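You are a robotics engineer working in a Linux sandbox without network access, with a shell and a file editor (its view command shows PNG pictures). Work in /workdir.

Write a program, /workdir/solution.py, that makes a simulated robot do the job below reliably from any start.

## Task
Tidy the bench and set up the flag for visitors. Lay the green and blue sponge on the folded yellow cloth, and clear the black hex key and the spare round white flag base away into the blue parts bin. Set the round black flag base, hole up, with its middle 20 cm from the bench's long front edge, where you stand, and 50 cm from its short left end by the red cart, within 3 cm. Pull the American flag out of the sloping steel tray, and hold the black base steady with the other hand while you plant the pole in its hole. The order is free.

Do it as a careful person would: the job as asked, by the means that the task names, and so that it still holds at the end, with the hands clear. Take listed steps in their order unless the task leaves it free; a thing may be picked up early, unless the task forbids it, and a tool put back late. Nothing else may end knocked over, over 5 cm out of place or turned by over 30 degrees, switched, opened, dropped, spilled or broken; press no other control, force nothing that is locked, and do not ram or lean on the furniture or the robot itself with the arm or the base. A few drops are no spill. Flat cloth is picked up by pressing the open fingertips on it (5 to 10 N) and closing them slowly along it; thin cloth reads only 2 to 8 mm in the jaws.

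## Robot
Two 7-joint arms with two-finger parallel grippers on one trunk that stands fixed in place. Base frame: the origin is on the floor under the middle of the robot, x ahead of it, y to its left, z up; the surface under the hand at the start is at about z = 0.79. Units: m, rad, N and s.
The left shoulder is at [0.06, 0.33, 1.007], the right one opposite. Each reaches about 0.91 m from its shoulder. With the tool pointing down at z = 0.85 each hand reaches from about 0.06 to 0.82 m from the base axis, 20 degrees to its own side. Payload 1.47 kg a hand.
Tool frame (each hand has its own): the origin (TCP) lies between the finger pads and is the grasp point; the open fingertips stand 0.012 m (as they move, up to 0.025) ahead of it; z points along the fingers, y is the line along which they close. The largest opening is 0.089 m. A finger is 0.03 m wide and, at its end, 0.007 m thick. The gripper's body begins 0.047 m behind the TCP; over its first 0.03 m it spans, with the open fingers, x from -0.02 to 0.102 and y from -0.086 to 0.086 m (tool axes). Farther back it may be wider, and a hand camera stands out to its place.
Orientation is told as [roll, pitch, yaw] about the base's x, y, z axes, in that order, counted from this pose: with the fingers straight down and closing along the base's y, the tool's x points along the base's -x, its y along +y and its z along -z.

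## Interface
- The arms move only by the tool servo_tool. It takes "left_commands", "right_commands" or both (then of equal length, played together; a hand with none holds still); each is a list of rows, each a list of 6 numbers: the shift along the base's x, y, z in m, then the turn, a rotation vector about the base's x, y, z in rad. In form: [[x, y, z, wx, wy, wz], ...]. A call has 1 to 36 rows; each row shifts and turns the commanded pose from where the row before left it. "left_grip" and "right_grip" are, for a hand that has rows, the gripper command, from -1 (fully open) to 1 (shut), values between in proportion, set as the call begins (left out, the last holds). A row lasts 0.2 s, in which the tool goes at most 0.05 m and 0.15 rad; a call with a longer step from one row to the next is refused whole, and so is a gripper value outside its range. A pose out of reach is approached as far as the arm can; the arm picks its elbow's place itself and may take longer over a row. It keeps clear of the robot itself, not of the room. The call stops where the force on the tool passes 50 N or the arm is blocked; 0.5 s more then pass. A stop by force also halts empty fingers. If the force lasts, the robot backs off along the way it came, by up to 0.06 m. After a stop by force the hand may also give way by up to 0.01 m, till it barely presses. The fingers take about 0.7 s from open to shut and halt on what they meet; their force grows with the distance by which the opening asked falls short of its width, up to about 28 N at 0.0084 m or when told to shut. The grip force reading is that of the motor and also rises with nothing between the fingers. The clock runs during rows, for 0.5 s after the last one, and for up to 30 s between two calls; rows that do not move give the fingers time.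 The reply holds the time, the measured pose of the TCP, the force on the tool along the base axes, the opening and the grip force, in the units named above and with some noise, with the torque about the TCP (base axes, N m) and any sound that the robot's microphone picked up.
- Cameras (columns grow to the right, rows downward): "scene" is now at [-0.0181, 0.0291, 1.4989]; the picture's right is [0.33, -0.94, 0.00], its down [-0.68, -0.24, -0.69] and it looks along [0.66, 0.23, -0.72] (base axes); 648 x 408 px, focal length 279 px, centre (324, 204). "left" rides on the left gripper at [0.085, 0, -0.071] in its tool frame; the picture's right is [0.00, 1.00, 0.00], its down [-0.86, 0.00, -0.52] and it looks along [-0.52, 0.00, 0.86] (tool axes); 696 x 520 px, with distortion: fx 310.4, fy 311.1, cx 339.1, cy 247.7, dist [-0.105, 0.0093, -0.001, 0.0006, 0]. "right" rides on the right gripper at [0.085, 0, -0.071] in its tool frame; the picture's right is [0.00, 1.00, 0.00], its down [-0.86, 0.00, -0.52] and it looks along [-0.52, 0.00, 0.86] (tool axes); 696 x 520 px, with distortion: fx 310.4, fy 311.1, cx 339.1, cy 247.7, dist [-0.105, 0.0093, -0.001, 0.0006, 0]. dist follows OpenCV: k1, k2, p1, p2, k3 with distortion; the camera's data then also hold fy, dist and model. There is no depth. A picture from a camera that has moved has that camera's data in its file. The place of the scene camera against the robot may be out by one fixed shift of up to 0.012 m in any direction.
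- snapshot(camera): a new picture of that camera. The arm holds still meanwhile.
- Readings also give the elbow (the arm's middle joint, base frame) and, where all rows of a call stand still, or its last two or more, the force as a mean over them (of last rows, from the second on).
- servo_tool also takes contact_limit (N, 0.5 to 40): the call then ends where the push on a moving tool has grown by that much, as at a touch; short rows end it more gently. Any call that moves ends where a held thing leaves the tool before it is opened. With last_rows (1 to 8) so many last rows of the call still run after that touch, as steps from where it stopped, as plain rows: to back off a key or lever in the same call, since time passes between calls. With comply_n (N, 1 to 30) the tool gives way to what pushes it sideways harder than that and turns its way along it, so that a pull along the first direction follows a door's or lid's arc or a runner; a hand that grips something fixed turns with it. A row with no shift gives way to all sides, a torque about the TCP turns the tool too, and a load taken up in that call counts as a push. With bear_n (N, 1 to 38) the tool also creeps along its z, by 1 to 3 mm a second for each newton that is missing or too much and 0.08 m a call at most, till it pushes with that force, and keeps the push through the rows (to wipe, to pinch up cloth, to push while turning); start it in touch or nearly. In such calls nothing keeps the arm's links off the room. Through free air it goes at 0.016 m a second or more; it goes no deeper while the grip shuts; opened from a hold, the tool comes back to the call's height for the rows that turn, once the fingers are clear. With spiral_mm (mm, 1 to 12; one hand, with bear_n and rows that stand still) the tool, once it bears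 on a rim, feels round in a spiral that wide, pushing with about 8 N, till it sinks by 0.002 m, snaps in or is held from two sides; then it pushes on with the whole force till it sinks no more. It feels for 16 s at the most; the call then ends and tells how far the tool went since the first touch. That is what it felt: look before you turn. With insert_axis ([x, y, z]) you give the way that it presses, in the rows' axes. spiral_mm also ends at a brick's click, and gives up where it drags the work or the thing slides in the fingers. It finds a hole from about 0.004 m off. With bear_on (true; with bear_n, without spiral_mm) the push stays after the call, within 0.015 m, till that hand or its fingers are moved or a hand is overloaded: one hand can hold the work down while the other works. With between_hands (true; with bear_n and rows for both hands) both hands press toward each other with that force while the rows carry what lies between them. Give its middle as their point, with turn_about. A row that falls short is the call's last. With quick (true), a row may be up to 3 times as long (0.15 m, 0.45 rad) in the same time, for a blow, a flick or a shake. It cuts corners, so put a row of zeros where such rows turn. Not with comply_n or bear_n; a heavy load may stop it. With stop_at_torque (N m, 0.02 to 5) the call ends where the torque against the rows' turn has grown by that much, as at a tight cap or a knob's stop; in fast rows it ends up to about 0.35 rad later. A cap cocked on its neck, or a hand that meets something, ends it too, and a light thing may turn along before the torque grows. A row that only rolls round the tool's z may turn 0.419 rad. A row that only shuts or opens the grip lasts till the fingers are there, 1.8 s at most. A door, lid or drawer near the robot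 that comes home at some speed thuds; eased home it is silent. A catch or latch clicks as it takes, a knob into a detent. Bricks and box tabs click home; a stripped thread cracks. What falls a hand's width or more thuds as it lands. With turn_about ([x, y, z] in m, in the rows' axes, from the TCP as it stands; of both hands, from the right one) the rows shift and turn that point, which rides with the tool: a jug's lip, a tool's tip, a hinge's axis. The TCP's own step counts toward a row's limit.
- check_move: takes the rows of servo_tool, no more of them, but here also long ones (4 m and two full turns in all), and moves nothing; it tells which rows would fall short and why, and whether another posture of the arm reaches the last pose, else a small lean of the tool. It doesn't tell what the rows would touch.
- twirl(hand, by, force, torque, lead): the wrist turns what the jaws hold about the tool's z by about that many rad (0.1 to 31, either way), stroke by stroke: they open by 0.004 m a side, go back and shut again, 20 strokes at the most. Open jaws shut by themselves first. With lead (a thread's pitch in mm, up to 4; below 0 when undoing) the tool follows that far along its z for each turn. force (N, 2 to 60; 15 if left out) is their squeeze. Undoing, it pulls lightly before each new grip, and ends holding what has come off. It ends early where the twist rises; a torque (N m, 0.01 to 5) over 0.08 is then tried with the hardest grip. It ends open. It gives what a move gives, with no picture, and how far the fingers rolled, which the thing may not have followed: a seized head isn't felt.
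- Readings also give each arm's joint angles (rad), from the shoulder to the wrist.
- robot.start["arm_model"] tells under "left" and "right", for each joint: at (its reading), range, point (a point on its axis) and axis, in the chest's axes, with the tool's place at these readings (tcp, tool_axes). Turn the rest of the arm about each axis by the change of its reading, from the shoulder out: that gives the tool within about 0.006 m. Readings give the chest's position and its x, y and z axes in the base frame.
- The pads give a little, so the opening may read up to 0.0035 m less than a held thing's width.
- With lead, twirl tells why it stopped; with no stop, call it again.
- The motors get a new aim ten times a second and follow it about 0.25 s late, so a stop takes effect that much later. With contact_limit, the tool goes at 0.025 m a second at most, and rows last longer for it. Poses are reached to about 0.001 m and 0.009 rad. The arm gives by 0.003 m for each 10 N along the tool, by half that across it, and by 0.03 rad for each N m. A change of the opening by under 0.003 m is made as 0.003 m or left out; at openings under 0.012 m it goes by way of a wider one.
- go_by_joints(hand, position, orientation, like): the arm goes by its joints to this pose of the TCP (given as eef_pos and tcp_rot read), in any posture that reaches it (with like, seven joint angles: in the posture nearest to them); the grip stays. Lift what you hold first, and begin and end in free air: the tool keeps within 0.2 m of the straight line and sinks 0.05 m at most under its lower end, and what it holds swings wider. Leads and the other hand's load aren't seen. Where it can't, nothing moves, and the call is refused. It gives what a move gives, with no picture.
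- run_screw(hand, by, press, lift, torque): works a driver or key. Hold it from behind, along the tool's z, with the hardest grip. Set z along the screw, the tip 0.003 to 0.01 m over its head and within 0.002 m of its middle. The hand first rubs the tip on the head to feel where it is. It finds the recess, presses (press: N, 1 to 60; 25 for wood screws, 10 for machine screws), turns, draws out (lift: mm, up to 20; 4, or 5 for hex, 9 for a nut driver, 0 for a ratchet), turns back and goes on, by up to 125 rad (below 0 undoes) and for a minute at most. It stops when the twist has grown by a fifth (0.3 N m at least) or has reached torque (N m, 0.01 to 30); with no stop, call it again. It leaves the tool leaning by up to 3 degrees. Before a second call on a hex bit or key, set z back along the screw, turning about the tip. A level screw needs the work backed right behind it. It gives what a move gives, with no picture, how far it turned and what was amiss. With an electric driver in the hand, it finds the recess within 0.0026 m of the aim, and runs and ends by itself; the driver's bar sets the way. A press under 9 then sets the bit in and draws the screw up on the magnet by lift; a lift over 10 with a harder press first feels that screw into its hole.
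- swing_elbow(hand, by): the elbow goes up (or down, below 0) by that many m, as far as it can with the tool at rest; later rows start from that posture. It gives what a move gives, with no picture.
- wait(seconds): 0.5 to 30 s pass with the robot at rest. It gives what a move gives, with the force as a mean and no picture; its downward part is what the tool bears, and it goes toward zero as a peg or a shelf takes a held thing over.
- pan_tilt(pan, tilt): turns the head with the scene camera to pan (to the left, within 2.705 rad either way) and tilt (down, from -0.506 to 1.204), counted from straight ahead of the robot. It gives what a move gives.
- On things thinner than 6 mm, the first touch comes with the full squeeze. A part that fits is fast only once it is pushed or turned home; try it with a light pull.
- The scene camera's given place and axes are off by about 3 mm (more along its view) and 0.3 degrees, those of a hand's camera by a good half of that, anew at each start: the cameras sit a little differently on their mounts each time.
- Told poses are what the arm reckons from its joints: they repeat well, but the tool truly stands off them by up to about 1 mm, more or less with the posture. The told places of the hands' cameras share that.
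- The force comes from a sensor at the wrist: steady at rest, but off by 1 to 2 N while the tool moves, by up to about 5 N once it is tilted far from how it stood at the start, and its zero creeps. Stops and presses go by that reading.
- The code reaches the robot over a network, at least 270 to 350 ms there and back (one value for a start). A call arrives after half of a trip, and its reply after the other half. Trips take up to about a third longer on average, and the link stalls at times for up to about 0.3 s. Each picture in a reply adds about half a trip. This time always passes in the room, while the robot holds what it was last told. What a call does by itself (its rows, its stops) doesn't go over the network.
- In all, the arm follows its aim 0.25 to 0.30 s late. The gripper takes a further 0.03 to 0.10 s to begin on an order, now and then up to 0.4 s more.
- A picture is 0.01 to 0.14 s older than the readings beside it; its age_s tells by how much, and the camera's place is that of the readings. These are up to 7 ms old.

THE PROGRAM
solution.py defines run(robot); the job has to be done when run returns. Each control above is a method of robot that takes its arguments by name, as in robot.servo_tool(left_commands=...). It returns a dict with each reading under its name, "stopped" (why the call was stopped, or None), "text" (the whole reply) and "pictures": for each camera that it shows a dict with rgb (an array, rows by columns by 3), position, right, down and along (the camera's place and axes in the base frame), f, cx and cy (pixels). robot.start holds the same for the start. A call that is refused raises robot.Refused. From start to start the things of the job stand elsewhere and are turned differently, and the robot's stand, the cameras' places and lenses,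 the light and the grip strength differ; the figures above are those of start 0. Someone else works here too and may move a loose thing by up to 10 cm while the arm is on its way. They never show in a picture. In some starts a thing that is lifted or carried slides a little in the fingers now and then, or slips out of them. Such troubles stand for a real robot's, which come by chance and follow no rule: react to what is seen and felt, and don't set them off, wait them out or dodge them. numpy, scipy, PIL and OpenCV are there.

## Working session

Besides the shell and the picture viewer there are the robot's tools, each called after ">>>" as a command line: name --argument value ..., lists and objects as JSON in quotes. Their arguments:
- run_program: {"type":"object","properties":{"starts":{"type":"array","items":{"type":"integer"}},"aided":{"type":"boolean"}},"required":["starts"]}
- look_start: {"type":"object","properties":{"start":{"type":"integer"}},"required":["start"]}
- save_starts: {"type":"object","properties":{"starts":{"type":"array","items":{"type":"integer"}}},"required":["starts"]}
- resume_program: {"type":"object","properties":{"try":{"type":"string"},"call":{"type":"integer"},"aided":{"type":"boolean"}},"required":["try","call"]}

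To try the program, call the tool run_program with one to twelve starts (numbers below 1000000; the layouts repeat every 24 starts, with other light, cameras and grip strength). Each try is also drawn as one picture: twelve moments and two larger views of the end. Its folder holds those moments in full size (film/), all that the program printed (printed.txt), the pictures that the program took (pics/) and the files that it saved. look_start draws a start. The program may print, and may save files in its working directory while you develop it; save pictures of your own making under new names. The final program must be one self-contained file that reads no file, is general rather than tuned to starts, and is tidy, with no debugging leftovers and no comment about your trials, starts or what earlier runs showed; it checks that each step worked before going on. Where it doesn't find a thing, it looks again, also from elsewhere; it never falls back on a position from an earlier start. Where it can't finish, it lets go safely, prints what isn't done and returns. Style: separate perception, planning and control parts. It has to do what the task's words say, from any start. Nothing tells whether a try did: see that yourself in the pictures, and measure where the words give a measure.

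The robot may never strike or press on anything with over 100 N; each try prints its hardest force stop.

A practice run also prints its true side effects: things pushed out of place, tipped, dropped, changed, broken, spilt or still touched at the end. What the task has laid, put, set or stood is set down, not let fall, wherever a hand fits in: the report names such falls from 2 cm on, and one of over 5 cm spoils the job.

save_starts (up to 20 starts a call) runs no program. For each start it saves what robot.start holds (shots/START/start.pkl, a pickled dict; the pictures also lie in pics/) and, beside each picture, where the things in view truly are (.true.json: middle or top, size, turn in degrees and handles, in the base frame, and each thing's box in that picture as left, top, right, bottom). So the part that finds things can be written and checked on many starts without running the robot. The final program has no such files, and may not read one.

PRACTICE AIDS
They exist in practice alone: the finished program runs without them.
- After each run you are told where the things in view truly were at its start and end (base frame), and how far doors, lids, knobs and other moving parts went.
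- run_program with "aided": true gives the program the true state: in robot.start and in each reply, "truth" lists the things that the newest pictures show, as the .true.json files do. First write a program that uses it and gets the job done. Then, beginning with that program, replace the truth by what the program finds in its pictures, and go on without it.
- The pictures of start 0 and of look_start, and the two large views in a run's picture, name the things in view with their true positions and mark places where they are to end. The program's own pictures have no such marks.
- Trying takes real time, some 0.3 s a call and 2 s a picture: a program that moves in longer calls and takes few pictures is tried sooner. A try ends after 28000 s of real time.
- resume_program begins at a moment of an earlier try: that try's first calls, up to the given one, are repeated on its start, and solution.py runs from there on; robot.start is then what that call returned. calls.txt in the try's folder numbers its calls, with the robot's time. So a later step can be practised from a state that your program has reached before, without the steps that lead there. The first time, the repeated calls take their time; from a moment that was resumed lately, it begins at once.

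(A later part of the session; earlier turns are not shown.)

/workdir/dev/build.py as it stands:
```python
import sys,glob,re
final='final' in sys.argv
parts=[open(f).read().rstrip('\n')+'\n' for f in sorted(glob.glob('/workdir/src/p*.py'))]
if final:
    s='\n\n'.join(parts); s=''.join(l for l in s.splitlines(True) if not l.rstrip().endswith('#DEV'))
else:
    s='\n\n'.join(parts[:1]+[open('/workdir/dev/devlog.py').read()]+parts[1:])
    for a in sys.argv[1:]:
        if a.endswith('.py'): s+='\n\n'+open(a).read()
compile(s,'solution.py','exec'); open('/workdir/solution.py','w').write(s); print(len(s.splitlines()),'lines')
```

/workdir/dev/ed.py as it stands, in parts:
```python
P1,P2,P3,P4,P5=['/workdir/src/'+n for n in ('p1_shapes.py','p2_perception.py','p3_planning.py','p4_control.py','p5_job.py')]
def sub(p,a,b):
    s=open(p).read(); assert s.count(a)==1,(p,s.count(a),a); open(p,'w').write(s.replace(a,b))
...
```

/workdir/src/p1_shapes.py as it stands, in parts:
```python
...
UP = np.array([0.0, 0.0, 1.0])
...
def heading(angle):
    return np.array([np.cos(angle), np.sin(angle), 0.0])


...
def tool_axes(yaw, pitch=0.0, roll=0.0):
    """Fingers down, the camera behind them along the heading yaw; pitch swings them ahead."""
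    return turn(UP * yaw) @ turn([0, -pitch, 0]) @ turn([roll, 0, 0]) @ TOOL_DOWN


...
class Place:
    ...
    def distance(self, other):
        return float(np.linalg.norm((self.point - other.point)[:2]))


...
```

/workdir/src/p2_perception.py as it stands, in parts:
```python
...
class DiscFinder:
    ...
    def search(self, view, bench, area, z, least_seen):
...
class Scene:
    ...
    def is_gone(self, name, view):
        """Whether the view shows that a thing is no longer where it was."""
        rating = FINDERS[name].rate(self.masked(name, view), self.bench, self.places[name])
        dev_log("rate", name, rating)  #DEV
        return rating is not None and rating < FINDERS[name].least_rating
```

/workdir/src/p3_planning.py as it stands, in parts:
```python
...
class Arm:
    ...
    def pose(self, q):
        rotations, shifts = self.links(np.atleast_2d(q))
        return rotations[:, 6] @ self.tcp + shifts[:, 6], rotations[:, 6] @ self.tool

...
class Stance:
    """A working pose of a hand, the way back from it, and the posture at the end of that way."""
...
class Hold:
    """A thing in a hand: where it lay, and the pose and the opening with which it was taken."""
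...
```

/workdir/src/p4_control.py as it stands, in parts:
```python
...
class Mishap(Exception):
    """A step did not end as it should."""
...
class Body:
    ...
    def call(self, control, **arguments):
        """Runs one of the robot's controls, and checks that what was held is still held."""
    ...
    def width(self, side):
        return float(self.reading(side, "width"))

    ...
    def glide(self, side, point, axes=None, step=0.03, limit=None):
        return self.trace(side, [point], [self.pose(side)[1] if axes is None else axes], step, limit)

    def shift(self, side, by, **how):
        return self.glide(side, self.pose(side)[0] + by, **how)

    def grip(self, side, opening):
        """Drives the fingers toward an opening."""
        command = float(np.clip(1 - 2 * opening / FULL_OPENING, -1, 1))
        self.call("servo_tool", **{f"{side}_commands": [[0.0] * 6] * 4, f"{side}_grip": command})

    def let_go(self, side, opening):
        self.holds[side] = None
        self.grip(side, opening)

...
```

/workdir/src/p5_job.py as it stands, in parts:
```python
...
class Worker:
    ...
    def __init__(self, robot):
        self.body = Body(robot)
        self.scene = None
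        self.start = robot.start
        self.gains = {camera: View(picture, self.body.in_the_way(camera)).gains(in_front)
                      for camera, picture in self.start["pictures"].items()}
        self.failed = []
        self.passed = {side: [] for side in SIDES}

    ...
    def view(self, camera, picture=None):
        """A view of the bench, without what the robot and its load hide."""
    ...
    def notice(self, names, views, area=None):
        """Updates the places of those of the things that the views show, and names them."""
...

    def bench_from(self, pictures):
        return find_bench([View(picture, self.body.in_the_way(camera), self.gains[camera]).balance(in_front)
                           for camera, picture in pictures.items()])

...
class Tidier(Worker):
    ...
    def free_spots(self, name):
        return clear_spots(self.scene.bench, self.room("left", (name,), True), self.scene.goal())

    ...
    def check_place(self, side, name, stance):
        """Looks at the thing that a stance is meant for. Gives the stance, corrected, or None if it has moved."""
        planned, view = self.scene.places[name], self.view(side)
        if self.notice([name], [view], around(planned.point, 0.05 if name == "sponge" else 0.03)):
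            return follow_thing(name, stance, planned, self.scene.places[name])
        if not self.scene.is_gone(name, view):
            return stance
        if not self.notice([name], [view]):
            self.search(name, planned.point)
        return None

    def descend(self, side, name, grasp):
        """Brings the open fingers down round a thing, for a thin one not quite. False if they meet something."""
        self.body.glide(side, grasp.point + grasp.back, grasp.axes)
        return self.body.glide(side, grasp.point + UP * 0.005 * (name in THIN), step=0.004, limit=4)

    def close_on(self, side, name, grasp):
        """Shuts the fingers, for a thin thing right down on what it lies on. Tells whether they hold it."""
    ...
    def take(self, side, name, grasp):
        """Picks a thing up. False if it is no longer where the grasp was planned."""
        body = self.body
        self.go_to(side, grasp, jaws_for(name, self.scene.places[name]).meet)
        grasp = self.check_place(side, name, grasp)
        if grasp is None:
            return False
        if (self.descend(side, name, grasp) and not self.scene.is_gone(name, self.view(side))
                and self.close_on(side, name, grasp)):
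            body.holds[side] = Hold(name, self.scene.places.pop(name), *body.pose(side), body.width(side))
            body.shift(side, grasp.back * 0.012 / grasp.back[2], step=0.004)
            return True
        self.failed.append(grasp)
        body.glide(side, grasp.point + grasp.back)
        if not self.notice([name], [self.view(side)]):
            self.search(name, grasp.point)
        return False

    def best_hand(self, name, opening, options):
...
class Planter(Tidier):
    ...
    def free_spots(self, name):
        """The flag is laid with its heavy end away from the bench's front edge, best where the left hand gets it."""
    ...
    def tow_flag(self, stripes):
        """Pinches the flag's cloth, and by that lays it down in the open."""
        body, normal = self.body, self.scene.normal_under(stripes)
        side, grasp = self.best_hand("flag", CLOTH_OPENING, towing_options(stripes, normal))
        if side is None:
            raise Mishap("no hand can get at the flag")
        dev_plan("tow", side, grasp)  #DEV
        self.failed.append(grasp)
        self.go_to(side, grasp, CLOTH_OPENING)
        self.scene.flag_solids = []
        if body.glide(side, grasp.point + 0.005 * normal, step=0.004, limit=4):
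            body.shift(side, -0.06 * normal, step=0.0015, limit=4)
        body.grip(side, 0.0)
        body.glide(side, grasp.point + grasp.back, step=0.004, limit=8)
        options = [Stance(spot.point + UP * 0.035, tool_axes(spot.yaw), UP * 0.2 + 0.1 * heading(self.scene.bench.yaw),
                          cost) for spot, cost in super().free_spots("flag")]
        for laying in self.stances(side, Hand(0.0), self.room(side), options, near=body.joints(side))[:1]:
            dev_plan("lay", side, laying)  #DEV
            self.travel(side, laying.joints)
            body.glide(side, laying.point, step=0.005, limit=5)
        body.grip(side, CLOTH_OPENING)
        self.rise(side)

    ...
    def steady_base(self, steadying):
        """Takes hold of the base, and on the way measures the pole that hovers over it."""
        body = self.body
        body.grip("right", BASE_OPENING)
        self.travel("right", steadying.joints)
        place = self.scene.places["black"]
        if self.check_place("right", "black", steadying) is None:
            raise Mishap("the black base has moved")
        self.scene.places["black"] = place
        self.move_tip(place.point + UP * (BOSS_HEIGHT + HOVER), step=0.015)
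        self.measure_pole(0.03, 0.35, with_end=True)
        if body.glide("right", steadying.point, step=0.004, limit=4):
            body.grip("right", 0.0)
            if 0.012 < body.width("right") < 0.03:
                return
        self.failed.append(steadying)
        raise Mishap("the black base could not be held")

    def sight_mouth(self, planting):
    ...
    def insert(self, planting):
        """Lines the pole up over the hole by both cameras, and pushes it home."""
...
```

```bash
cd /workdir; cat src/p3_planning.py
```

```text
# ======================================================================================
# Planning
# ======================================================================================

FULL_STRETCH, FULL_FOLD = 0.722, 2.92
DRAG = 0.07
ALL_ROUND = np.arange(12) * np.pi / 6


class Arm:
    """Kinematics of one arm, for many postures at once."""

    def __init__(self, start, side):
        model = start["arm_model"][side]
        chest, axes = np.array(start["chest position"]), np.array(start["chest axes"])
        self.side = side
        self.rest = np.array(model["at"])
        self.low, self.high = np.array(model["range"]).T
        self.points = np.array(model["point"]) @ axes + chest
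        self.axes = unit(np.array(model["axis"]) @ axes)
        self.cross = np.cross(np.eye(3), self.axes[:, None, :])
        self.tcp = np.array(model["tcp"]) @ axes + chest
        self.tool = Rotation.from_matrix((np.array(model["tool_axes"]) @ axes).T).as_matrix()
        self.shoulder, upper, elbow, wrist = self.points[1:5]
        forearm = self.axes[4] * np.sign(self.axes[4] @ (elbow - wrist))
        flange = self.tcp + self.tool[:, 2] * ((wrist - self.tcp) @ self.tool[:, 2])
        hull = [(1, (self.shoulder + upper) / 2, 0.115), (2, upper, 0.08), (2, elbow, 0.115)]
        hull += [(3, wrist + forearm * d, r) for d, r in
                 ((0.30, 0.10), (0.24, 0.07), (0.18, 0.06), (0.12, 0.065), (0.06, 0.08))]
        hull += [(4, wrist, 0.088), (5, (wrist + flange) / 2 + self.tool[:, 2] * 0.02, 0.062),
                 (5, flange, 0.055), (5, flange + self.tool[:, 2] * 0.04, 0.047)]
        self.hull_links, self.hull_points, self.hull_radii = (np.array(part) for part in zip(*hull))

    def links(self, q):
        rotation, shift = np.tile(np.eye(3), (len(q), 1, 1)), np.zeros((len(q), 3))
        rotations, shifts = [], []
        for i, k in enumerate(self.cross):
            angle = (q[:, i] - self.rest[i])[:, None, None]
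            joint = np.eye(3) + np.sin(angle) * k + (1 - np.cos(angle)) * (k @ k)
            shift = shift + np.einsum("nij,nj->ni", rotation, self.points[i] - joint @ self.points[i])
            rotation = rotation @ joint
            rotations.append(rotation)
            shifts.append(shift)
        return np.stack(rotations, 1), np.stack(shifts, 1)

    def pose(self, q):
        rotations, shifts = self.links(np.atleast_2d(q))
        return rotations[:, 6] @ self.tcp + shifts[:, 6], rotations[:, 6] @ self.tool

    def jacobian(self, q):
        rotations, shifts = self.links(q)
        point = rotations[:, 6] @ self.tcp + shifts[:, 6]
        axes = np.einsum("nkij,kj->nki", rotations, self.axes)
        pivots = np.einsum("nkij,kj->nki", rotations, self.points) + shifts
        columns = np.concatenate([np.cross(axes, point[:, None] - pivots), axes], 2)
        return point, rotations[:, 6] @ self.tool, columns.transpose(0, 2, 1)

    def spheres(self, q):
        rotations, shifts = self.links(np.atleast_2d(q))
        centres = np.einsum("nkij,kj->nki", rotations[:, self.hull_links], self.hull_points)
        centres += shifts[:, self.hull_links]
        return np.concatenate([centres, np.broadcast_to(self.hull_radii[:, None], (*centres.shape[:2], 1))], 2)

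    def solve(self, points, axes, seeds, steps=12, free_roll=False):
        """Postures near the seeds that reach the poses, and which of them do."""
        q = np.array(seeds, float)
        for _ in range(steps):
            point, rotation, jacobian = self.jacobian(q)
            error = np.c_[points - point, turn_between(rotation, axes)]
            damped = jacobian @ jacobian.transpose(0, 2, 1) + 2e-4 * np.eye(6)
            change = np.einsum("nji,nj->ni", jacobian, np.linalg.solve(damped, error[..., None])[..., 0])
            q += change * np.minimum(1, 0.35 / (np.abs(change).max(1, keepdims=True) + 1e-9))
            q[:, :6] = np.clip(q[:, :6], self.low[:6], self.high[:6])
        if free_roll:
            q[:, 6] = wrap(q[:, 6])
        inside = (np.minimum(q - self.low, self.high - q).min(1) > 0.06) & (q[:, 3] < FULL_FOLD)
        return q, inside & (np.linalg.norm(error, axis=1) < 0.001)

    def seeds(self, points, axes, swivel):
        """Elbow-up postures that point toward the poses, the elbow swung aside by swivel."""
        to = points - self.shoulder
        q = np.tile([0.0, 0.2, -swivel, 1.5, 0.0, 1.1, 0.0], (len(points), 1))
        q[:, 0] = np.arctan2(to[:, 1], to[:, 0]) * self.axes[0, 2] + 0.7 * swivel
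        _, rotation, jacobian = self.jacobian(q)
        tilt = np.array([align(a, b) for a, b in zip(rotation[:, :, 2], axes[:, :, 2])])
        roll = np.einsum("ni,ni->n", turn_between(tilt @ rotation, axes),
                         np.einsum("nij,nj->ni", tilt, jacobian[:, 3:, 6]))
        q[:, 6] = roll
        return q

    def stretch(self, points, axes):
        """How far from the shoulder the wrist would be at these poses."""
        return np.linalg.norm(points - 0.247 * axes[..., 2] - self.shoulder, axis=-1)

    def strain(self, q):
        """Cost of postures near a joint's end, near a singularity or with the elbow swung far."""
        room = np.minimum(q - self.low, self.high - q)
        agility = np.linalg.svd(self.jacobian(q)[2], compute_uv=False)[:, -1]
        return (4 * np.maximum(0.35 - room, 0).sum(1) + 30 * np.maximum(0.07 - agility, 0)
                + 0.15 * np.abs(q[:, 2]) + 0.04 * np.abs(q[:, 4]) + 0.02 * np.abs(q[:, 6]))


class Room:
    """Obstacles: convex solids, as their half spaces, and spheres."""

    def __init__(self, solids, spheres):
        most = max(len(planes) for planes in solids)
        self.planes = np.array([np.resize(planes, (most, 4)) for planes in solids], np.float32)
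        self.spheres = np.reshape(spheres, (-1, 4)).astype(np.float32)

    def gaps(self, spheres):
        """For each set of spheres, the least gap to any obstacle."""
        gaps = []
        for chunk in np.array_split(spheres.astype(np.float32), 1 + len(spheres) // 100):
            centres = chunk[..., :3].reshape(-1, 3)
            heights = centres @ self.planes[..., :3].reshape(-1, 3).T + self.planes[..., 3].ravel()
            nearest = heights.reshape(len(centres), len(self.planes), -1).max(2).min(1)
            if len(self.spheres):
                squares = ((centres ** 2).sum(1)[:, None] + (self.spheres[:, :3] ** 2).sum(1)
                           - 2 * centres @ self.spheres[:, :3].T)
                nearest = np.minimum(nearest, (np.sqrt(np.abs(squares)) - self.spheres[:, 3]).min(1))
            gaps.append((nearest.reshape(chunk.shape[:2]) - chunk[..., 3]).min(1))
        return np.concatenate(gaps)

    def blocks(self, eyes, target):
        """Which lines of sight to the target an obstacle cuts."""
        along = np.linspace(0.1, 0.9, 25)[None, :, None]
        line = eyes[:, None] + along * (target - eyes[:, None])
        return self.gaps(np.concatenate([line, np.full((*line.shape[:2], 1), 0.004)], 2)) < 0


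@dataclass
class Hand:
    """How a hand is set: its opening, and the spheres of what it holds in the tool's frame."""
    opening: float
    load: np.ndarray = field(default_factory=lambda: np.zeros((0, 4)))

    def spheres(self, points, axes):
        """The palm's spheres, the fingers' and the load's, at many poses."""
        def placed(local):
            centres = np.einsum("nij,kj->nki", axes, local[:, :3]) + points[:, None]
            return np.concatenate([centres, np.broadcast_to(local[:, 3:], (*centres.shape[:2], 1))], 2)
        return placed(palm_spheres(self.opening)), placed(np.vstack([finger_spheres(self.opening), self.load]))

    def gaps(self, room, points, axes, working=False):
        """Least gap at each pose. At work, the fingers and the load may be down on the bench."""
        palm, ends = self.spheres(points, axes)
        everything = np.concatenate([palm, ends], 1)
        low = palm if working else everything
        return np.minimum(room.gaps(everything), (low[..., 2] - low[..., 3]).min(1) - BENCH_Z)


def whole_arm(arm, hand, joints, point, axes):
    """The spheres of an arm with its hand and load."""
    palm, ends = hand.spheres(point[None], axes[None])
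    return np.vstack([arm.spheres(joints)[0], palm[0], ends[0]])


@dataclass
class Stance:
    """A working pose of a hand, the way back from it, and the posture at the end of that way."""
    point: np.ndarray
    axes: np.ndarray
    back: np.ndarray
    cost: float = 0.0
    target: object = None
    working_joints: np.ndarray = None
    joints: np.ndarray = None

    def is_like(self, other):
        return np.abs(self.axes - other.axes).max() < 0.12 and np.abs(self.point - other.point).max() < 0.012


def crowding(gaps, wanted):
    return 3 * (np.maximum(wanted - gaps, 0) / wanted) ** 2


def settle(arm, hand, room, options, thorough=False, near=None, keep=90):
    """The options that the arm can take without touching anything, the best first.
    With a posture `near`, those count as better that the joints reach from there by a short way."""
    if not options:
        return []
    points, axes, backs, costs = (np.array([getattr(o, k) for o in options]) for k in ("point", "axes", "back", "cost"))
    gaps = np.min([hand.gaps(room, points + t * backs, axes, True) for t in (0, 0.15, 0.3, 0.5, 0.75)], 0)
    gaps = np.minimum(gaps, hand.gaps(room, points + backs, axes) - 0.005)
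    stretch = arm.stretch(points, axes)
    costs = costs + crowding(gaps, 0.02)
    usable = np.flatnonzero((gaps > 0.001) & (stretch < FULL_STRETCH))
    usable = usable[np.argsort((costs + 25 * np.maximum(stretch - 0.68, 0))[usable])]
    stances = []
    for first in range(0, min(len(usable), 4 * keep), keep):
        batch = usable[first:first + keep]
        seeds = [arm.seeds(points[batch], axes[batch], swivel) for swivel in (0.0, 0.7, -0.7, 1.4)]
        if near is not None:
            seeds += [np.tile(near + twist * np.array([0, 0, 0, 0, 1, 0, -1]), (len(batch), 1)) for twist in (0, -1, 1)]
        index = np.tile(batch, len(seeds))
        working, good = arm.solve(points[index], axes[index], np.vstack(seeds), 25, free_roll=True)
        index, working = index[good], working[good]
        if not len(index):
            continue
        middle, good = arm.solve(points[index] + backs[index] / 2, axes[index], working, 8)
        above, also = arm.solve(points[index] + backs[index], axes[index], middle, 8)
        link_gaps = np.min([room.gaps(arm.spheres(q)[:, 1:]) for q in (working, middle, above)], 0)
        total = costs[index] + np.maximum(arm.strain(working), arm.strain(above)) + crowding(link_gaps, 0.03)
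        if near is not None:
            total += 0.7 * np.abs(above - near).max(1)
        for k in np.flatnonzero(good & also & (link_gaps > 0)):
            stances.append(replace(options[index[k]], cost=total[k], working_joints=working[k], joints=above[k]))
        if stances and not thorough and min(s.cost for s in stances) < costs[batch].max() + 0.5:
            break
    return sorted(stances, key=lambda stance: stance.cost)


def distinct(stances):
    """The first of each group of stances that are much alike."""
    kept = []
    for stance in stances:
        if not any(stance.is_like(other) for other in kept):
            kept.append(stance)
    return kept


def parking_joints(arm):
    """A posture in which the hand waits high up, out to its own side."""
    outward = np.sign(arm.shoulder[1])
    points = np.array([arm.shoulder + (0.27, 0.24 * outward, 0.15)])
    axes = tool_axes(np.pi + 0.7 * outward)[None]
    return arm.solve(points, axes, arm.seeds(points, axes, 0.0), 30, free_roll=True)[0][0]


def posture_gaps(arm, hand, room, q):
    links = arm.spheres(q)[:, 1:]
    link_gaps = np.minimum(room.gaps(links), (links[..., 2] - links[..., 3]).min(1) - BENCH_Z)
    return np.minimum(link_gaps + 0.01, hand.gaps(room, *arm.pose(q)))


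def find_path(arm, hand, room, start, goal, passed):
    """Postures from start to goal between which the joints may run straight; None if there are none.
    Postures that the arm has passed may serve again."""

    def free(a, b, gap_a, gap_b, margin):
        count = 3 + int(np.abs(b - a).max() / 0.025)
        q = np.linspace(a, b, count)
        points = arm.pose(q)[0]
        run = np.r_[0, np.cumsum(np.linalg.norm(np.diff(points, axis=0), axis=1))]
        wanted = np.minimum(margin, np.minimum(gap_a - 0.003 + 0.1 * run, gap_b - 0.003 + 0.1 * run[::-1]))
        return bool(np.all(posture_gaps(arm, hand, room, q) >= wanted))

    def waypoints(scatter):
        blends = np.linspace(start, goal, 5)
        if scatter:
            blends = np.repeat(blends, 3, 0) + np.random.default_rng(0).normal(0, scatter, (15, 7))
        points, axes = arm.pose(blends)
        inward = unit((arm.shoulder - points) * (1, 1, 0))
        shifts = list(itertools.product((0.0, 0.07, 0.16, 0.3), (0.0, 0.1, 0.22)))
        targets = np.vstack([points + UP * rise + inward * pull for rise, pull in shifts])
        q, good = arm.solve(targets, np.tile(axes, (len(shifts), 1, 1)), np.tile(blends, (len(shifts), 1)), 20)
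        return q[good]

    def search(nodes, margin):
        nodes = np.vstack([start, goal, nodes])
        gaps = posture_gaps(arm, hand, room, nodes)
        usable = [i for i in range(1, len(nodes)) if i == 1 or gaps[i] > margin]
        weights = np.array([1, 1, 0.5, 0.8, 0.3, 0.4, 0.2])
        spans = np.linalg.norm((nodes[:, None] - nodes[None]) * weights, axis=2) + 0.3
        queue = [(spans[0, i] + spans[i, 1] * (i != 1), spans[0, i], i, (0,)) for i in usable]
        heapq.heapify(queue)
        reached = {0}
        for _ in range(600):
            while queue and queue[0][2] in reached:
                heapq.heappop(queue)
            if not queue:
                break
            _, length, i, trail = heapq.heappop(queue)
            if not free(nodes[trail[-1]], nodes[i], gaps[trail[-1]], gaps[i], margin):
                continue
            if i == 1:
                return [nodes[k] for k in trail + (1,)]
            reached.add(i)
            for k in usable:
                if k not in reached:
                    cost = length + spans[i, k]
                    heapq.heappush(queue, (cost + spans[k, 1] * (k != 1), cost, k, trail + (i,)))
        return None

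    if free(start, goal, *posture_gaps(arm, hand, room, np.array([start, goal])), 0.035):
        return [start, goal]
    for scatter, margin in ((0, 0.035), (0, 0.02), (0.35, 0.015)):
        path = search(np.vstack([waypoints(scatter), *passed]), margin)
        if path:
            return path
    return None


def split_path(arm, path):
    """The same path in hops along which the tool keeps near a straight line."""
    hops = []
    for a, b in zip(path, path[1:]):
        points = arm.pose(np.linspace(a, b, 15))[0]
        stray = np.linalg.norm(points - np.linspace(points[0], points[-1], 15), axis=1).max()
        if stray > 0.12 or points[:, 2].min() < points[[0, -1], 2].min() - 0.03:
< truncated lines 302-358 >
...r or beside it."""
    ways = height * (UP + np.vstack([np.zeros(3), ring(0.7, 0, 8)]))
    gaps = np.min([hand.gaps(room, point + t * ways, np.tile(axes, (len(ways), 1, 1)), True) - 0.01 * t
                   for t in (0.2, 0.4, 0.7, 1)], 0)
    return ways[np.argmax(np.minimum(gaps, 0.003))]


def pinch(spot, floor, yaw, pitch, roll, width, opening):
    """The pose that shuts the fingertips on `spot`, their lowest corner at the height `floor`."""
    axes = tool_axes(yaw, pitch, roll)
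    corners = np.vstack([box((-0.015, 0.015), (-w / 2 - 0.006, w / 2 + 0.006), (fingertip(w),))
                         for w in (width, opening)])
    anchor = axes @ (0.007 * np.clip(pitch / 0.3, -1, 1), 0, fingertip(width) - 0.005)
    return np.r_[spot[:2] - anchor[:2], floor - (corners @ axes.T)[:, 2].min()], axes


def ways_back(axes, rise):
    """Straight up, or at some cost slanting away as the hand leans; for one that leans far, also nearly level."""
    lean = -axes[:, 2] * (1, 1, 0)
    ways = [(UP * rise, 0.0), ((UP + 1.3 * lean) * rise, 0.1), ((0.4 * UP + 1.3 * lean) * rise, 0.4)]
    return ways[:1 + np.searchsorted((0.15, 0.6), np.linalg.norm(lean))]


def pinch_options(spots, floor, yaws, pitches, rolls, width, opening):
    """Stances for each spot (with its cost) and each way of holding the hand; the first pitch is best."""
    options = []
    for (spot, cost), yaw, pitch, roll in itertools.product(spots, yaws, np.radians(pitches), np.radians(rolls)):
        point, axes = pinch(spot, floor, yaw, pitch, roll, width, opening)
        cost += 1.2 * abs(abs(pitch) - np.radians(abs(pitches[0]))) + 0.5 * max(-pitch, 0) + 5 * abs(roll)
        options += [Stance(point, axes, back, cost + extra) for back, extra in ways_back(axes, 0.11)]
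    return options


@dataclass
class Jaws:
    """The openings with which a thing is met, squeezed and let go, and the most that it reads when held."""
    meet: float
    squeeze: float
    release: float
    widest: float


def jaws_for(name, place=None):
    if name == "sponge":
        width = place.form[1]
        return Jaws(width + 0.024, 0.55 * width, width + 0.016, width + 0.005)
    return Jaws(0.026, 0.0, 0.018, 0.009) if name in THIN else Jaws(0.05, 0.0, 0.04, 0.03)


def grasp_options(name, place):
    """The stances in which a thing can be taken. The costly ones serve far off and under the tray."""
    z, opening = place.point[2], jaws_for(name, place).meet
    both_ways = place.yaw + np.array([0, np.pi])
    if name == "sponge":
        length, width, height = place.form
        spots = [(place.to_base((s * length, 0, 0)), 2.5 * abs(s)) for s in (0, -0.17, 0.17)]
        return pinch_options(spots, z + max(0.003, height - 0.03), both_ways,
                             (0, 15, 30, 42, -15, -30, -42, -52), (0, -9, 9, -18, 18), width - 0.01, opening)
    if name == "key":
        spots = [(place.to_base((s, 0, 0)), 20 * abs(s - 0.008)) for s in (0.008, -0.006, 0.02, -0.02, -0.033)]
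        short_arm = [(place.to_base((KEY_LONG / 2, place.form * 0.022, 0)), 1.5)]
        steep = (32, 42, -32, -42, -52, -62)
        return (pinch_options(spots, z + 0.001, both_ways, (22, 0, -22, *steep), (0,), KEY_THICK, opening)
                + pinch_options(short_arm, z + 0.001, both_ways + np.pi / 2, steep, (0,), KEY_THICK, opening))
    return pinch_options([(place.point, 0.0)], z + 0.012, np.arange(24) * np.pi / 12,
                         (0, 12, 24, 36, -12, -24, -36, -48), (0,), 0.024, opening)


def load_spheres(name, place):
    """Spheres that fill a thing where it lies."""
    if name == "sponge":
        size = np.array(place.form)
        radius = size.min() / 2
        axes = [np.linspace(-s / 2 + radius, s / 2 - radius, int(round(s / radius)) - 1) for s in size]
        local = box(*axes) + UP * size[2] / 2
    elif name == "key":
        radius = 0.004
        local = np.array([(a, 0, 0.003) for a in np.linspace(-1, 1, 8) * (KEY_LONG / 2 - 0.002)]
                         + [(KEY_LONG / 2, place.form * b, 0.003) for b in (0.016, KEY_SHORT - 0.003)])
    elif name == "flag":
        radius = 0.004
        local = box(np.linspace(0, POLE_LENGTH, 24) - POLE_GRIP, (0,), (0.003,))
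    else:
        radius = 0.005
        local = ring(DISC_RADIUS - radius, 0.004, 12)
    return np.c_[place.to_base(local), np.full(len(local), radius)]


def sponge_drag_options(place, bench, room):
    """Stances that press the shut fingertips on the sponge; each one's target is a free way toward the front."""
    leans = np.radians([(30, 0), (-42, 0), (-52, 0), (-62, 0), (0, 50), (0, -50), (0, 66), (0, -66)])
    options = []
    for aside in (-0.3, 0.0, 0.3, 0.7, 1.1):
        way = -DRAG * heading(bench.yaw + aside)
        passed = np.array([load_spheres("sponge", replace(place, point=place.point + t * way)) for t in (0.5, 1)])
        if room.gaps(passed).min() > 0.003 and bench.to_local(place.point + way)[0] > 0.25:
            for share, yaw, lean in itertools.product((0.1, 0.3), np.arange(24) * np.pi / 12, leans):
                point, axes = pinch(place.point + share * way, place.point[2] + place.form[2] - 0.007, yaw, *lean, 0, 0)
                options.append(Stance(point, axes, way + UP * 0.02, abs(aside - 0.2) + np.abs(lean).max(), way))
    gaps = [Hand(0.0).gaps(room, np.array([o.point + UP * 0.02, o.point + o.target]), np.array([o.axes] * 2), True)
            for o in options]
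    return [option for option, gap in zip(options, gaps) if gap.min() > 0.004]


@dataclass
class Hold:
    """A thing in a hand: where it lay, and the pose and the opening with which it was taken."""
    name: str
    place: Place
    point: np.ndarray
    axes: np.ndarray
    width: float = 0.0

    def spheres(self):
        spheres = load_spheres(self.name, self.place)
        return np.c_[(spheres[:, :3] - self.point) @ self.axes, spheres[:, 3]]

    def setting_options(self, targets):
        """Stances that put the thing, as level as it lay, at each place (with its cost)."""
        options = []
        for target, cost in targets:
            spin = turn(UP * (target.yaw - self.place.yaw))
            point = target.point + spin @ (self.point - self.place.point)
            options.append(Stance(point, spin @ self.axes, UP * 0.12, cost, target))
        return options


def spots_near(point, reach, cost):
    """The point itself, and at a cost others round it; each with every turn."""
    spots = [(point, 0.0)] + [(point + step, cost) for step in ring(reach, 0, 4)]
    return [(Place(spot, yaw), extra) for spot, extra in spots for yaw in np.arange(18) * np.pi / 9]


def spots_in_bin(name, bin_place):
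    if name == "key":
        return [(Place(bin_place.to_base((0.004 + s, 0, z)), bin_place.yaw + flip), 40 * abs(s) + cost)
                for s in (0, -0.006, 0.006) for flip in (0, np.pi)
                for z, cost in ((0.005, 0.0), (0.011, 0.3), (0.017, 0.6), (0.024, 1.4), (0.034, 5.0), (0.048, 7.0))]
    return [(Place(bin_place.to_base((0.004 + s, 0, 0.012)), bin_place.yaw + yaw), 10 * abs(s))
            for s in (0, -0.015, 0.015) for yaw in np.arange(24) * np.pi / 12]


def clear_spots(bench, room, middle):
    """The roomiest spots on the bench near the given middle, each with every turn."""
    points = bench.to_base(box(np.arange(0.08, 0.36, 0.03), np.arange(-0.75, -0.2, 0.03), (0,)))
    gaps = room.gaps(np.c_[points + UP * 0.004, np.zeros(len(points))][:, None])
    costs = 20 * np.maximum(0.11 - gaps, 0) + 3 * np.abs(points[:, 1]) + np.linalg.norm(points - middle, axis=1)
    best = []
    for i in np.argsort(costs):
        if len(best) < 10 and all(np.linalg.norm(points[i] - points[k]) > 0.04 for k in best):
            best.append(i)
    return [(Place(points[i], yaw), costs[i]) for i in best for yaw in np.arange(12) * np.pi / 6]


def follow_thing(name, stance, before, after):
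    """A stance carried along with the thing that it is meant for; None if that has moved far."""
    angle = 0.0 if name in ("white", "black") else wrap(after.yaw - before.yaw, np.pi)
    if after.distance(before) > 0.014 or abs(angle) > 0.25:
        return None
    spin = turn(UP * angle)
    return replace(stance, point=after.point + spin @ (stance.point - before.point), axes=spin @ stance.axes)


POLE_OPENING, BASE_OPENING, CLOTH_OPENING = 0.034, 0.046, 0.05
HOVER = 0.06
SLANT = np.radians(48)


def pole_options(pole):
    """Stances that take the bare pole at a slant, the camera below the hand."""
    options = []
    for bearing, slant, (distance, cost) in itertools.product(np.radians(np.arange(-60, 61, 15)), (48, 56),
                                                              ((POLE_GRIP, 0.0), (POLE_GRIP + 0.012, 0.3))):
        axes = align(UP, pole.axis) @ tool_axes(bearing, np.radians(slant))
        options.append(Stance(pole.at(distance) - 0.011 * axes[:, 2], axes, -0.07 * unit(axes[:, 2] * (1, 1, 0.5)),
                              cost + 0.6 * abs(bearing + 0.15) + 0.02 * (slant - 48)))
    return options


def lifting_options(pole, for_planting):
    """Stances that take a fallen pole from above: so that it sits as one from the tray does, or in any way."""
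    yaw, slope = np.arctan2(pole.axis[1], pole.axis[0]), np.degrees(np.arcsin(pole.axis[2]))
    if for_planting:
        shifts, ways = (0, -0.015, 0.015, 0.03), [(yaw, slope - np.array([42, 34, 27]))]
    else:
        pitches = np.array([22, 0, 32, 42, -22, -32, -42])
        shifts, ways = (0.03, 0.01, -0.015, -0.045, -0.07), [(yaw, pitches + slope), (yaw + np.pi, pitches - slope)]
    options = []
    for shift, (bearing, pitches) in itertools.product(shifts, ways):
        spot = pole.at(POLE_GRIP + shift)
        floor = BENCH_Z + 0.001 if spot[2] < BENCH_Z + 0.012 else spot[2] - POLE_RADIUS
        options += pinch_options([(spot, 25 * abs(shift - shifts[0]))], floor, [bearing], pitches, (0,),
                                 2 * POLE_RADIUS, jaws_for("flag").meet)
    return options


def towing_options(stripes, normal):
    """Stances from which the fingertips go down on the flag's cloth, where that lies on a surface with this normal."""
    tilt, options = align(UP, normal), []
    spots = [(stripes, 0.0)] + [(stripes + step, 0.5) for step in ring(0.02, 0, 6)]
    for rise in (0.0, 0.02, 0.04):
        floor = max(stripes[2] - 0.02 + rise, BENCH_Z + 0.002)
        options += [Stance(stripes + tilt @ (o.point - stripes), tilt @ o.axes, tilt @ o.back, o.cost + 25 * rise)
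                    for o in pinch_options(spots, floor, ALL_ROUND, (0, 18, -18, -32, -45), (0,), 0.0, CLOTH_OPENING)]
    return options


def as_lying(held):
    """The hold with which a pole, given in the tool's frame, is laid down level."""
    axis = TOOL_DOWN @ held.axis
    axes = align(axis, unit(axis * (1, 1, 0))) @ TOOL_DOWN
    under = axes @ held.at(POLE_GRIP) - UP * POLE_RADIUS
    under[2] = min(under[2], (box((-0.015, 0.015), (0,), (fingertip(0),)) @ axes.T)[:, 2].min())
    return Hold("flag", Place(under, np.arctan2(axis[1], axis[0])), np.zeros(3), axes)


def sits_well(held):
    """Whether a pole, given in the tool's frame, can be planted as it is held."""
    return 0.55 < np.arccos(-held.axis[2]) < 1.2 and 0.075 < np.linalg.norm(held.tip) < 0.15


def waiting_options(arm):
    """Stances in which a hand waits with the flag upright, out to its own side."""
    return [Stance(arm.shoulder + (0.5, 0.2 * np.sign(arm.shoulder[1]), 0.17), tool_axes(bearing, SLANT), np.zeros(3))
            for bearing in np.radians(np.arange(-20, 81, 20))]


def steadying_options(place):
    """Stances that hold a base's boss from the side with the fingertips, leaving the hole free."""
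    options = []
    for bearing in np.radians(np.arange(20, 171, 10)):
        point = place.point + UP * 0.047 - 0.003 * heading(bearing)
        axes = tool_axes(bearing, np.radians(47))
        options += [Stance(point, axes, UP * 0.08 - reach * heading(bearing), cost, bearing)
                    for reach, cost in ((0.055, 0.0), (0.03, 0.5))]
    return options


def planting_options(held, axes, place, opposite, room):
    """Stances with the held pole upright on the floor of the base's hole, well apart from the other hand.
    Those count as better from whose way back the hand's camera sees the base."""
    upright = align(axes @ held.axis, UP) @ axes
    upright = turn(-UP * np.arctan2(upright[1, 2], upright[0, 2])) @ upright
    options = []
    for apart in np.radians(np.arange(90, 151, 10)):
        bearing = opposite - apart
        turned = turn(UP * bearing) @ upright
        point = place.point + UP * (BOSS_HEIGHT - HOLE_DEPTH) - turned @ held.tip
        back = UP * (HOLE_DEPTH + HOVER) - 0.085 * heading(bearing)
        eye = point + back + tool_axes(bearing, SLANT) @ CAMERA_AT
        rim = [place.point - DISC_RADIUS * heading(bearing + aside) for aside in (-1.4, -0.7, 0, 0.7, 1.4)]
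        hidden = np.mean([room.blocks(eye[None], spot) for spot in rim])
        options.append(Stance(point, turned, back, 2 * abs(apart - np.radians(120)) + 2 * hidden))
    return options


def base_outlook(planting, place, slant):
    """The pose, as high as a planting's way back and at no greater slant, from which the camera sees the base."""
    bearing = np.arctan2(planting.axes[1, 2], planting.axes[0, 2])
    axes = turn(heading(bearing + np.pi / 2) * max(np.arccos(-planting.axes[2, 2]) - slant, 0)) @ planting.axes
    eye = axes @ CAMERA_AT
    distance = (planting.point + planting.back + eye - place.point)[2] / -axes[2, 2]
    return place.point - distance * axes[:, 2] - eye, axes


class HoleGuess:
    """Where the hole may be, about a first estimate, given the spots at which the pole didn't go in."""

    def __init__(self, spread=0.001, play=0.0006):
        steps = np.arange(-20, 21) * 0.0002
        self.spots = box(steps, steps, (0,))[:, :2]
        self.odds = np.exp(-np.linalg.norm(self.spots, axis=1) / spread)
        self.play = play

    def rule_out(self, spot):
        self.odds *= 1 - 0.85 * np.exp(-(np.linalg.norm(self.spots - spot, axis=1) / self.play) ** 4)

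    def best(self):
        side = int(np.sqrt(len(self.odds)))
        return self.spots[np.argmax(cv2.GaussianBlur(self.odds.reshape(side, side), (0, 0), 2))]


def viewing_options(target, distance, bearings, pitches, room):
    """Stances from which the hand's camera sees a point just past the fingertips; the first pitch is best."""
    sight = unit((-0.36, 0, 0.93))
    options = []
    for yaw, pitch, reach in itertools.product(bearings, np.radians(pitches), (1, 0.75)):
        axes = tool_axes(yaw, pitch)
        point = target - axes @ (CAMERA_AT + sight * distance * reach)
        options.append(Stance(point, axes, np.zeros(3), 0.8 * abs(pitch - np.radians(pitches[0])) + 1 - reach))
    eyes = np.array([o.point + o.axes @ CAMERA_AT for o in options])
    return [o for o, hidden in zip(options, room.blocks(eyes, target + UP * 0.04)) if not hidden]
```

```bash
cd /workdir; cat dev/ed.py | head -40; cat dev/exp16.py; grep -n "def is_gone" -A32 src/p2_perception.py; grep -n "def find(self" -A22 src/p2_perception.py
```

```text
P1,P2,P3,P4,P5=['/workdir/src/'+n for n in ('p1_shapes.py','p2_perception.py','p3_planning.py','p4_control.py','p5_job.py')]
def sub(p,a,b):
    s=open(p).read(); assert s.count(a)==1,(p,s.count(a),a); open(p,'w').write(s.replace(a,b))
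def between(p,a,b,new):
    s=open(p).read(); assert s.count(a)==1,(p,s.count(a),a); i=s.index(a); j=s.index(b,i+1) if b else len(s); open(p,'w').write(s[:i]+new+s[j:])
def run(robot):
    """Practice: the flag is let go over the tray; the arguments come from a queue."""
    import json
    q = json.load(open("/workdir/dev/queue.json")); args = q.pop(0); json.dump(q, open("/workdir/dev/queue.json", "w"))
    print(args)
    job = dev_resume(robot, Job, args.get("start", 11)); sc, body = job.scene, job.body
    sc.places.pop("key", None); sc.places.pop("white", None)
    sc.places["sponge"] = Place(sc.places["cloth"].point + UP * CLOTH[2], 0.0, 1.0, SPONGE)
    sc.places["black"] = Place(sc.goal())
    job.undone = {"flag": "no"}
    if "pull" in args:
        body.shift("left", unit(TRAY_NORMAL) * args["pull"], step=0.004)
        if args.get("out"): body.shift("left", -args["out"] * heading(sc.bench.yaw + args.get("dir", 0.4)), step=0.015)
        body.grip("left", POLE_OPENING); body.shift("left", -0.07 * unit(body.pose("left")[1][:, 2] * (1, 1, 0.5)), step=0.005, limit=6)
    job.flag_left_tray = args.get("pull", 1) >= 0.06
    if job.flag_left_tray: sc.flag_solids = []
    if args.get("look"):
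        try: job.search_flag()
        except Mishap as m: print(m)
        t = DEV["truth"].get("flag"); print(t, t and sc.bench.to_local(t["centre"]))
    else:
        job.attempt(("flag",)); job.make_safe(); print(job.undone)
756:    def is_gone(self, name, view):
757-        """Whether the view shows that a thing is no longer where it was."""
758-        rating = FINDERS[name].rate(self.masked(name, view), self.bench, self.places[name])
759-        dev_log("rate", name, rating)  #DEV
760-        return rating is not None and rating < FINDERS[name].least_rating
345:    def find(self, view, bench, area, z):
346-        height = np.vstack(next(iter(self.shapes.values())))[:, 2].max()
347-        sheet = Sheet.level(view, area, z + height / 2, 0.003)
348-        best = None
349-        for seed in sheet.blobs(self.colour(sheet) & sheet.clear & sheet.over(bench), self.least_area)[:3]:
350-            for rank, form in enumerate(self.shapes):
351-                place, in_sight = self.fit(view, bench, Place(np.r_[seed[:2], z], form=form),
352-                                           bench.yaw + np.array(self.yaws), 0.008)
353-                place.quality *= min(1.0, 1.3 * in_sight) - 0.05 * bool(rank)
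354-                if best is None or place.quality > best.quality:
355-                    best = place
356-                if place.quality > 0.85:
357-                    break
358-        return best
359-
360-    def rate(self, view, bench, place):
361-        fitted, in_sight = self.fit(view, bench, place, [place.yaw], 0.003)
362-        return fitted.quality if in_sight > 0.15 else None
363-
364-
365-@dataclass
366-class DiscFinder:
367-    """Finds a flag base as a circle along which `strength` is greater inside than outside."""
--
400:    def find(self, view, bench, area, z):
401-        return self.search(view, bench, area, z, 24)
402-
403-    def rate(self, view, bench, place):
404-        if view.sees(place.to_base(ring(DISC_RADIUS, DISC_THICK))) < 0.3:
405-            return None
406-        found = self.search(view, bench, around(place.point, 0.007), place.point[2], 8)
407-        return found.quality if found else 0.0
408-
409-
410-def darkness(sheet):
411-    colourful = (np.abs(sheet.red) > 0.2) | (np.abs(sheet.blue - 0.05) > 0.27)
412-    return np.where(colourful, -0.1, 2.5 * sheet.blue - sheet.light)
413-
414-
415-def whiteness(sheet):
416-    return sheet.light - 1.5 * (np.abs(sheet.blue - 0.07) + np.abs(sheet.red))
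417-
418-
419-class KeyFinder:
420-    """Finds the hex key as a dark L, by stations that stand out from both their sides: ten on the long arm
421-    and three on the short one; four more, beyond its ends, must not. Its place is the middle of the long arm,
422-    with yaw toward the bend; its form is 1, or -1 if it lies mirrored."""
--
452:    def find(self, view, bench, area, z):
453-        sheet, layer = self.layer(view, area, z)
454-        thin = narrow_peaks(layer, 13)
455-        crest = (thin > 0.12) & (thin >= cv2.dilate(thin, square(3)) * 0.97)
456-        layer = np.where(sheet.clear, layer, np.nan)
457-        centres = sheet.points[crest & sheet.clear & within(area, sheet.points) & on_top(bench, sheet.points, 0.005)]
458-        if not len(centres):
459-            return None
460-        centres = centres[np.unique(np.round(centres / 0.002), axis=0, return_index=True)[1], :2]
461-        centres = centres[np.argsort(-sheet.read(thin, centres))[:2500]]
462-        leads = []
463-        for yaw, form in itertools.product(np.radians(np.arange(0, 360, 4)), (1, -1)):
464-            scores = self.score(sheet, layer, centres, yaw, form)
465-            leads.append((scores.max(), *centres[np.argmax(scores)], yaw, form))
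466-        found = []
467-        for _, x, y, yaw, form in sorted(leads, reverse=True)[:5]:
468-            state, _ = climb(lambda s, f=form: self.score(sheet, layer, s[:2], s[2], f, 0.6),
469-                             (x, y, yaw), (0.002, 0.002, 0.03), 2)
470-            quality = float(self.score(sheet, layer, state[:2], state[2], form))
471-            found.append(Place(np.r_[state[:2], z], state[2], quality, form))
472-        return max(found, key=lambda place: place.quality)
473-
474-    def rate(self, view, bench, place):
--
751:    def find(self, name, views, area=None):
752-        """The best sighting of a thing in these views, or None."""
753-        place = best_of(self.find_in(name, view, work_area(self.bench) if area is None else area) for view in views)
754-        return place if place and place.quality >= FINDERS[name].least_quality else None
755-
756-    def is_gone(self, name, view):
757-        """Whether the view shows that a thing is no longer where it was."""
758-        rating = FINDERS[name].rate(self.masked(name, view), self.bench, self.places[name])
759-        dev_log("rate", name, rating)  #DEV
760-        return rating is not None and rating < FINDERS[name].least_rating
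```

```bash
cd /workdir; cp -r src /tmp/src_bak_j; cat > /tmp/e.py <<'EOF'
import sys; sys.path.insert(0,'/workdir/dev')
from ed import *
sub(P5,'''        self.failed = []
        self.passed''','''        self.failed, self.trusted = [], {}
        self.passed''')
sub(P5,'''    def bench_from(self, pictures):''','''    def seems_gone(self, name, view):
        return not self.trusted.get(name) and self.scene.is_gone(name, view)

    def find_again(self, name, view):
        """Finds a thing that seemed to be gone. If it has not moved, it isn't taken for gone the next time."""
        before = self.scene.places[name]
        if not self.notice([name], [view]):
            self.search(name, before.point)
        self.trusted[name] = self.scene.places[name].distance(before) < 0.01

    def bench_from(self, pictures):''')
sub(P5,'''        if not self.scene.is_gone(name, view):
            return stance
        if not self.notice([name], [view]):
            self.search(name, planned.point)
        return None
''','''        if not self.seems_gone(name, view):
            return stance
        self.find_again(name, view)
        return None
''')
sub(P5,'''        if (self.descend(side, name, grasp) and not self.scene.is_gone(name, self.view(side))
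                and self.close_on(side, name, grasp)):
            body.holds[side] = Hold(name, self.scene.places.pop(name), *body.pose(side), body.width(side))
''','''        if (self.descend(side, name, grasp) and not self.seems_gone(name, self.view(side))
                and self.close_on(side, name, grasp)):
            body.holds[side] = Hold(name, self.scene.places.pop(name), *body.pose(side), body.width(side))
            self.trusted[name] = False
''')
sub(P5,'''        if not self.notice([name], [self.view(side)]):
            self.search(name, grasp.point)
        return False
''','''        self.find_again(name, self.view(side))
        return False
''')
sub(P5,'''        self.failed.append(steadying)
        raise Mishap("the black base could not be held")''','''        self.failed.append(steadying)
        del self.scene.places["black"]
        raise Mishap("the black base could not be held")''')
sub(P5,'''            body.shift(side, -0.06 * normal, step=0.0015, limit=4)
        body.grip(side, 0.0)
        body.glide(side, grasp.point + grasp.back, step=0.004, limit=8)
        options = [Stance(spot.point + UP * 0.035, tool_axes(spot.yaw), UP * 0.2 + 0.1 * heading(self.scene.bench.yaw),
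                          cost) for spot, cost in super().free_spots("flag")]
''','''            body.shift(side, -0.06 * normal, step=0.0015, limit=4)
        body.pinch_cloth(side)
        body.glide(side, grasp.point + grasp.back, step=0.004, limit=8)
        if body.width(side) < 0.0005:
            raise Mishap("the flag's cloth could not be pinched up")
        options = [Stance(spot.point + UP * 0.035, tool_axes(spot.yaw), UP * 0.2 + 0.1 * heading(self.scene.bench.yaw),
                          cost) for spot, cost in super().free_spots("flag")]
''')
sub(P4,'''    def let_go(self, side, opening):''','''    def pinch_cloth(self, side):
        """Presses the open fingertips on what they touch, and shuts them along it."""
        rows = {f"{side}_commands": [[0.0] * 6] * 8, "bear_n": 6}
        self.call("servo_tool", **rows)
        self.call("servo_tool", **rows, **{f"{side}_grip": 1.0})

    def let_go(self, side, opening):''')
EOF
python3 /tmp/e.py && echo '[{"pull":0.035},{"pull":0.06},{"pull":0.06,"out":0.025},{"pull":0.06,"out":0.07,"dir":0}]' > dev/queue.json && python3 dev/build.py dev/exp16.py
```

```text
2749 lines
```

>>> resume_program --try "044_start107" --call 105 --aided true

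```text
start 107: the program ran to its end; ended at 828 s after 202 calls; force stops 2, the hardest at 58 N; side effects: none; picture: runs/057_start107/film.png
truly, at the start (base frame, m): sponge middle [0.572, -0.157, 0.806]; folded cleaning cloth middle [0.4, 0.344, 0.8], turned 58.0 degrees; flag desk stand middle [0.562, 0.082, 0.806], turned 74.0 degrees; demo bench top [0.64, -0.21, 0.79], turned -90.0 degrees; small american flag middle [0.728, 0.232, 1.081], turned 124.0 degrees; black stand's hole top [0.562, 0.082, 0.797], turned 74.0 degrees; flag desk stand middle [0.607, 0.329, 0.806], turned 50.0 degrees; parts bin middle [0.318, -0.091, 0.822], turned 37.0 degrees; hex key middle [0.662, 0.03, 0.792], turned -61.0 degrees
truly, at the end (base frame, m): sponge middle [0.399, 0.334, 0.826]; folded cleaning cloth middle [0.399, 0.341, 0.8], turned 58.0 degrees; flag desk stand middle [0.465, -0.018, 0.806], turned 39.0 degrees; demo bench top [0.64, -0.21, 0.79], turned -90.0 degrees; small american flag middle [0.718, 0.398, 0.964], turned -12.0 degrees; black stand's hole top [0.465, -0.018, 0.797], turned 39.0 degrees; flag desk stand middle [0.325, -0.093, 0.822], turned -68.0 degrees; parts bin middle [0.318, -0.091, 0.822], turned 37.0 degrees; small checkered flag middle [0.584, -0.827, 0.937], turned 90.0 degrees; flag cloth middle [0.626, -0.808, 0.968], its own corners [[0.585, -0.823, 0.949], [0.66, -0.785, 0.889], [0.667, -0.873, 0.94], [0.588, -0.82, 1.05]], 37% lying open; flag cloth middle [0.701, 0.431, 0.981], its own corners [[0.719, 0.41, 0.97], [0.705, 0.382, 0.974], [0.702, 0.387, 0.973], [0.71, 0.509, 0.979]], 27% lying open
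truly, parts that move: kitchen scale tare button slides from 0 (shut) to 2 (open) mm: -0 at the start, -0 to -0 on the way, -0 at the end; turntable plate turns from 0 (shut) to 360 (open) degrees: 0 at the start, 0 to 0 on the way, 0 at the end
{'pull': 0.035}
With the flag: the left arm was stopped on its way.
With the flag: the left arm was stopped on its way.
With the flag: the flag's cloth could not be pinched up.
With the flag: the left arm was stopped on its way.
With the flag: the flag was not found.
With the flag: the flag was not found.
With the flag: the flag was not found.
With the flag: the flag was not found.
With the flag: the flag was not found.
{'flag': 'too many tries failed'}
```

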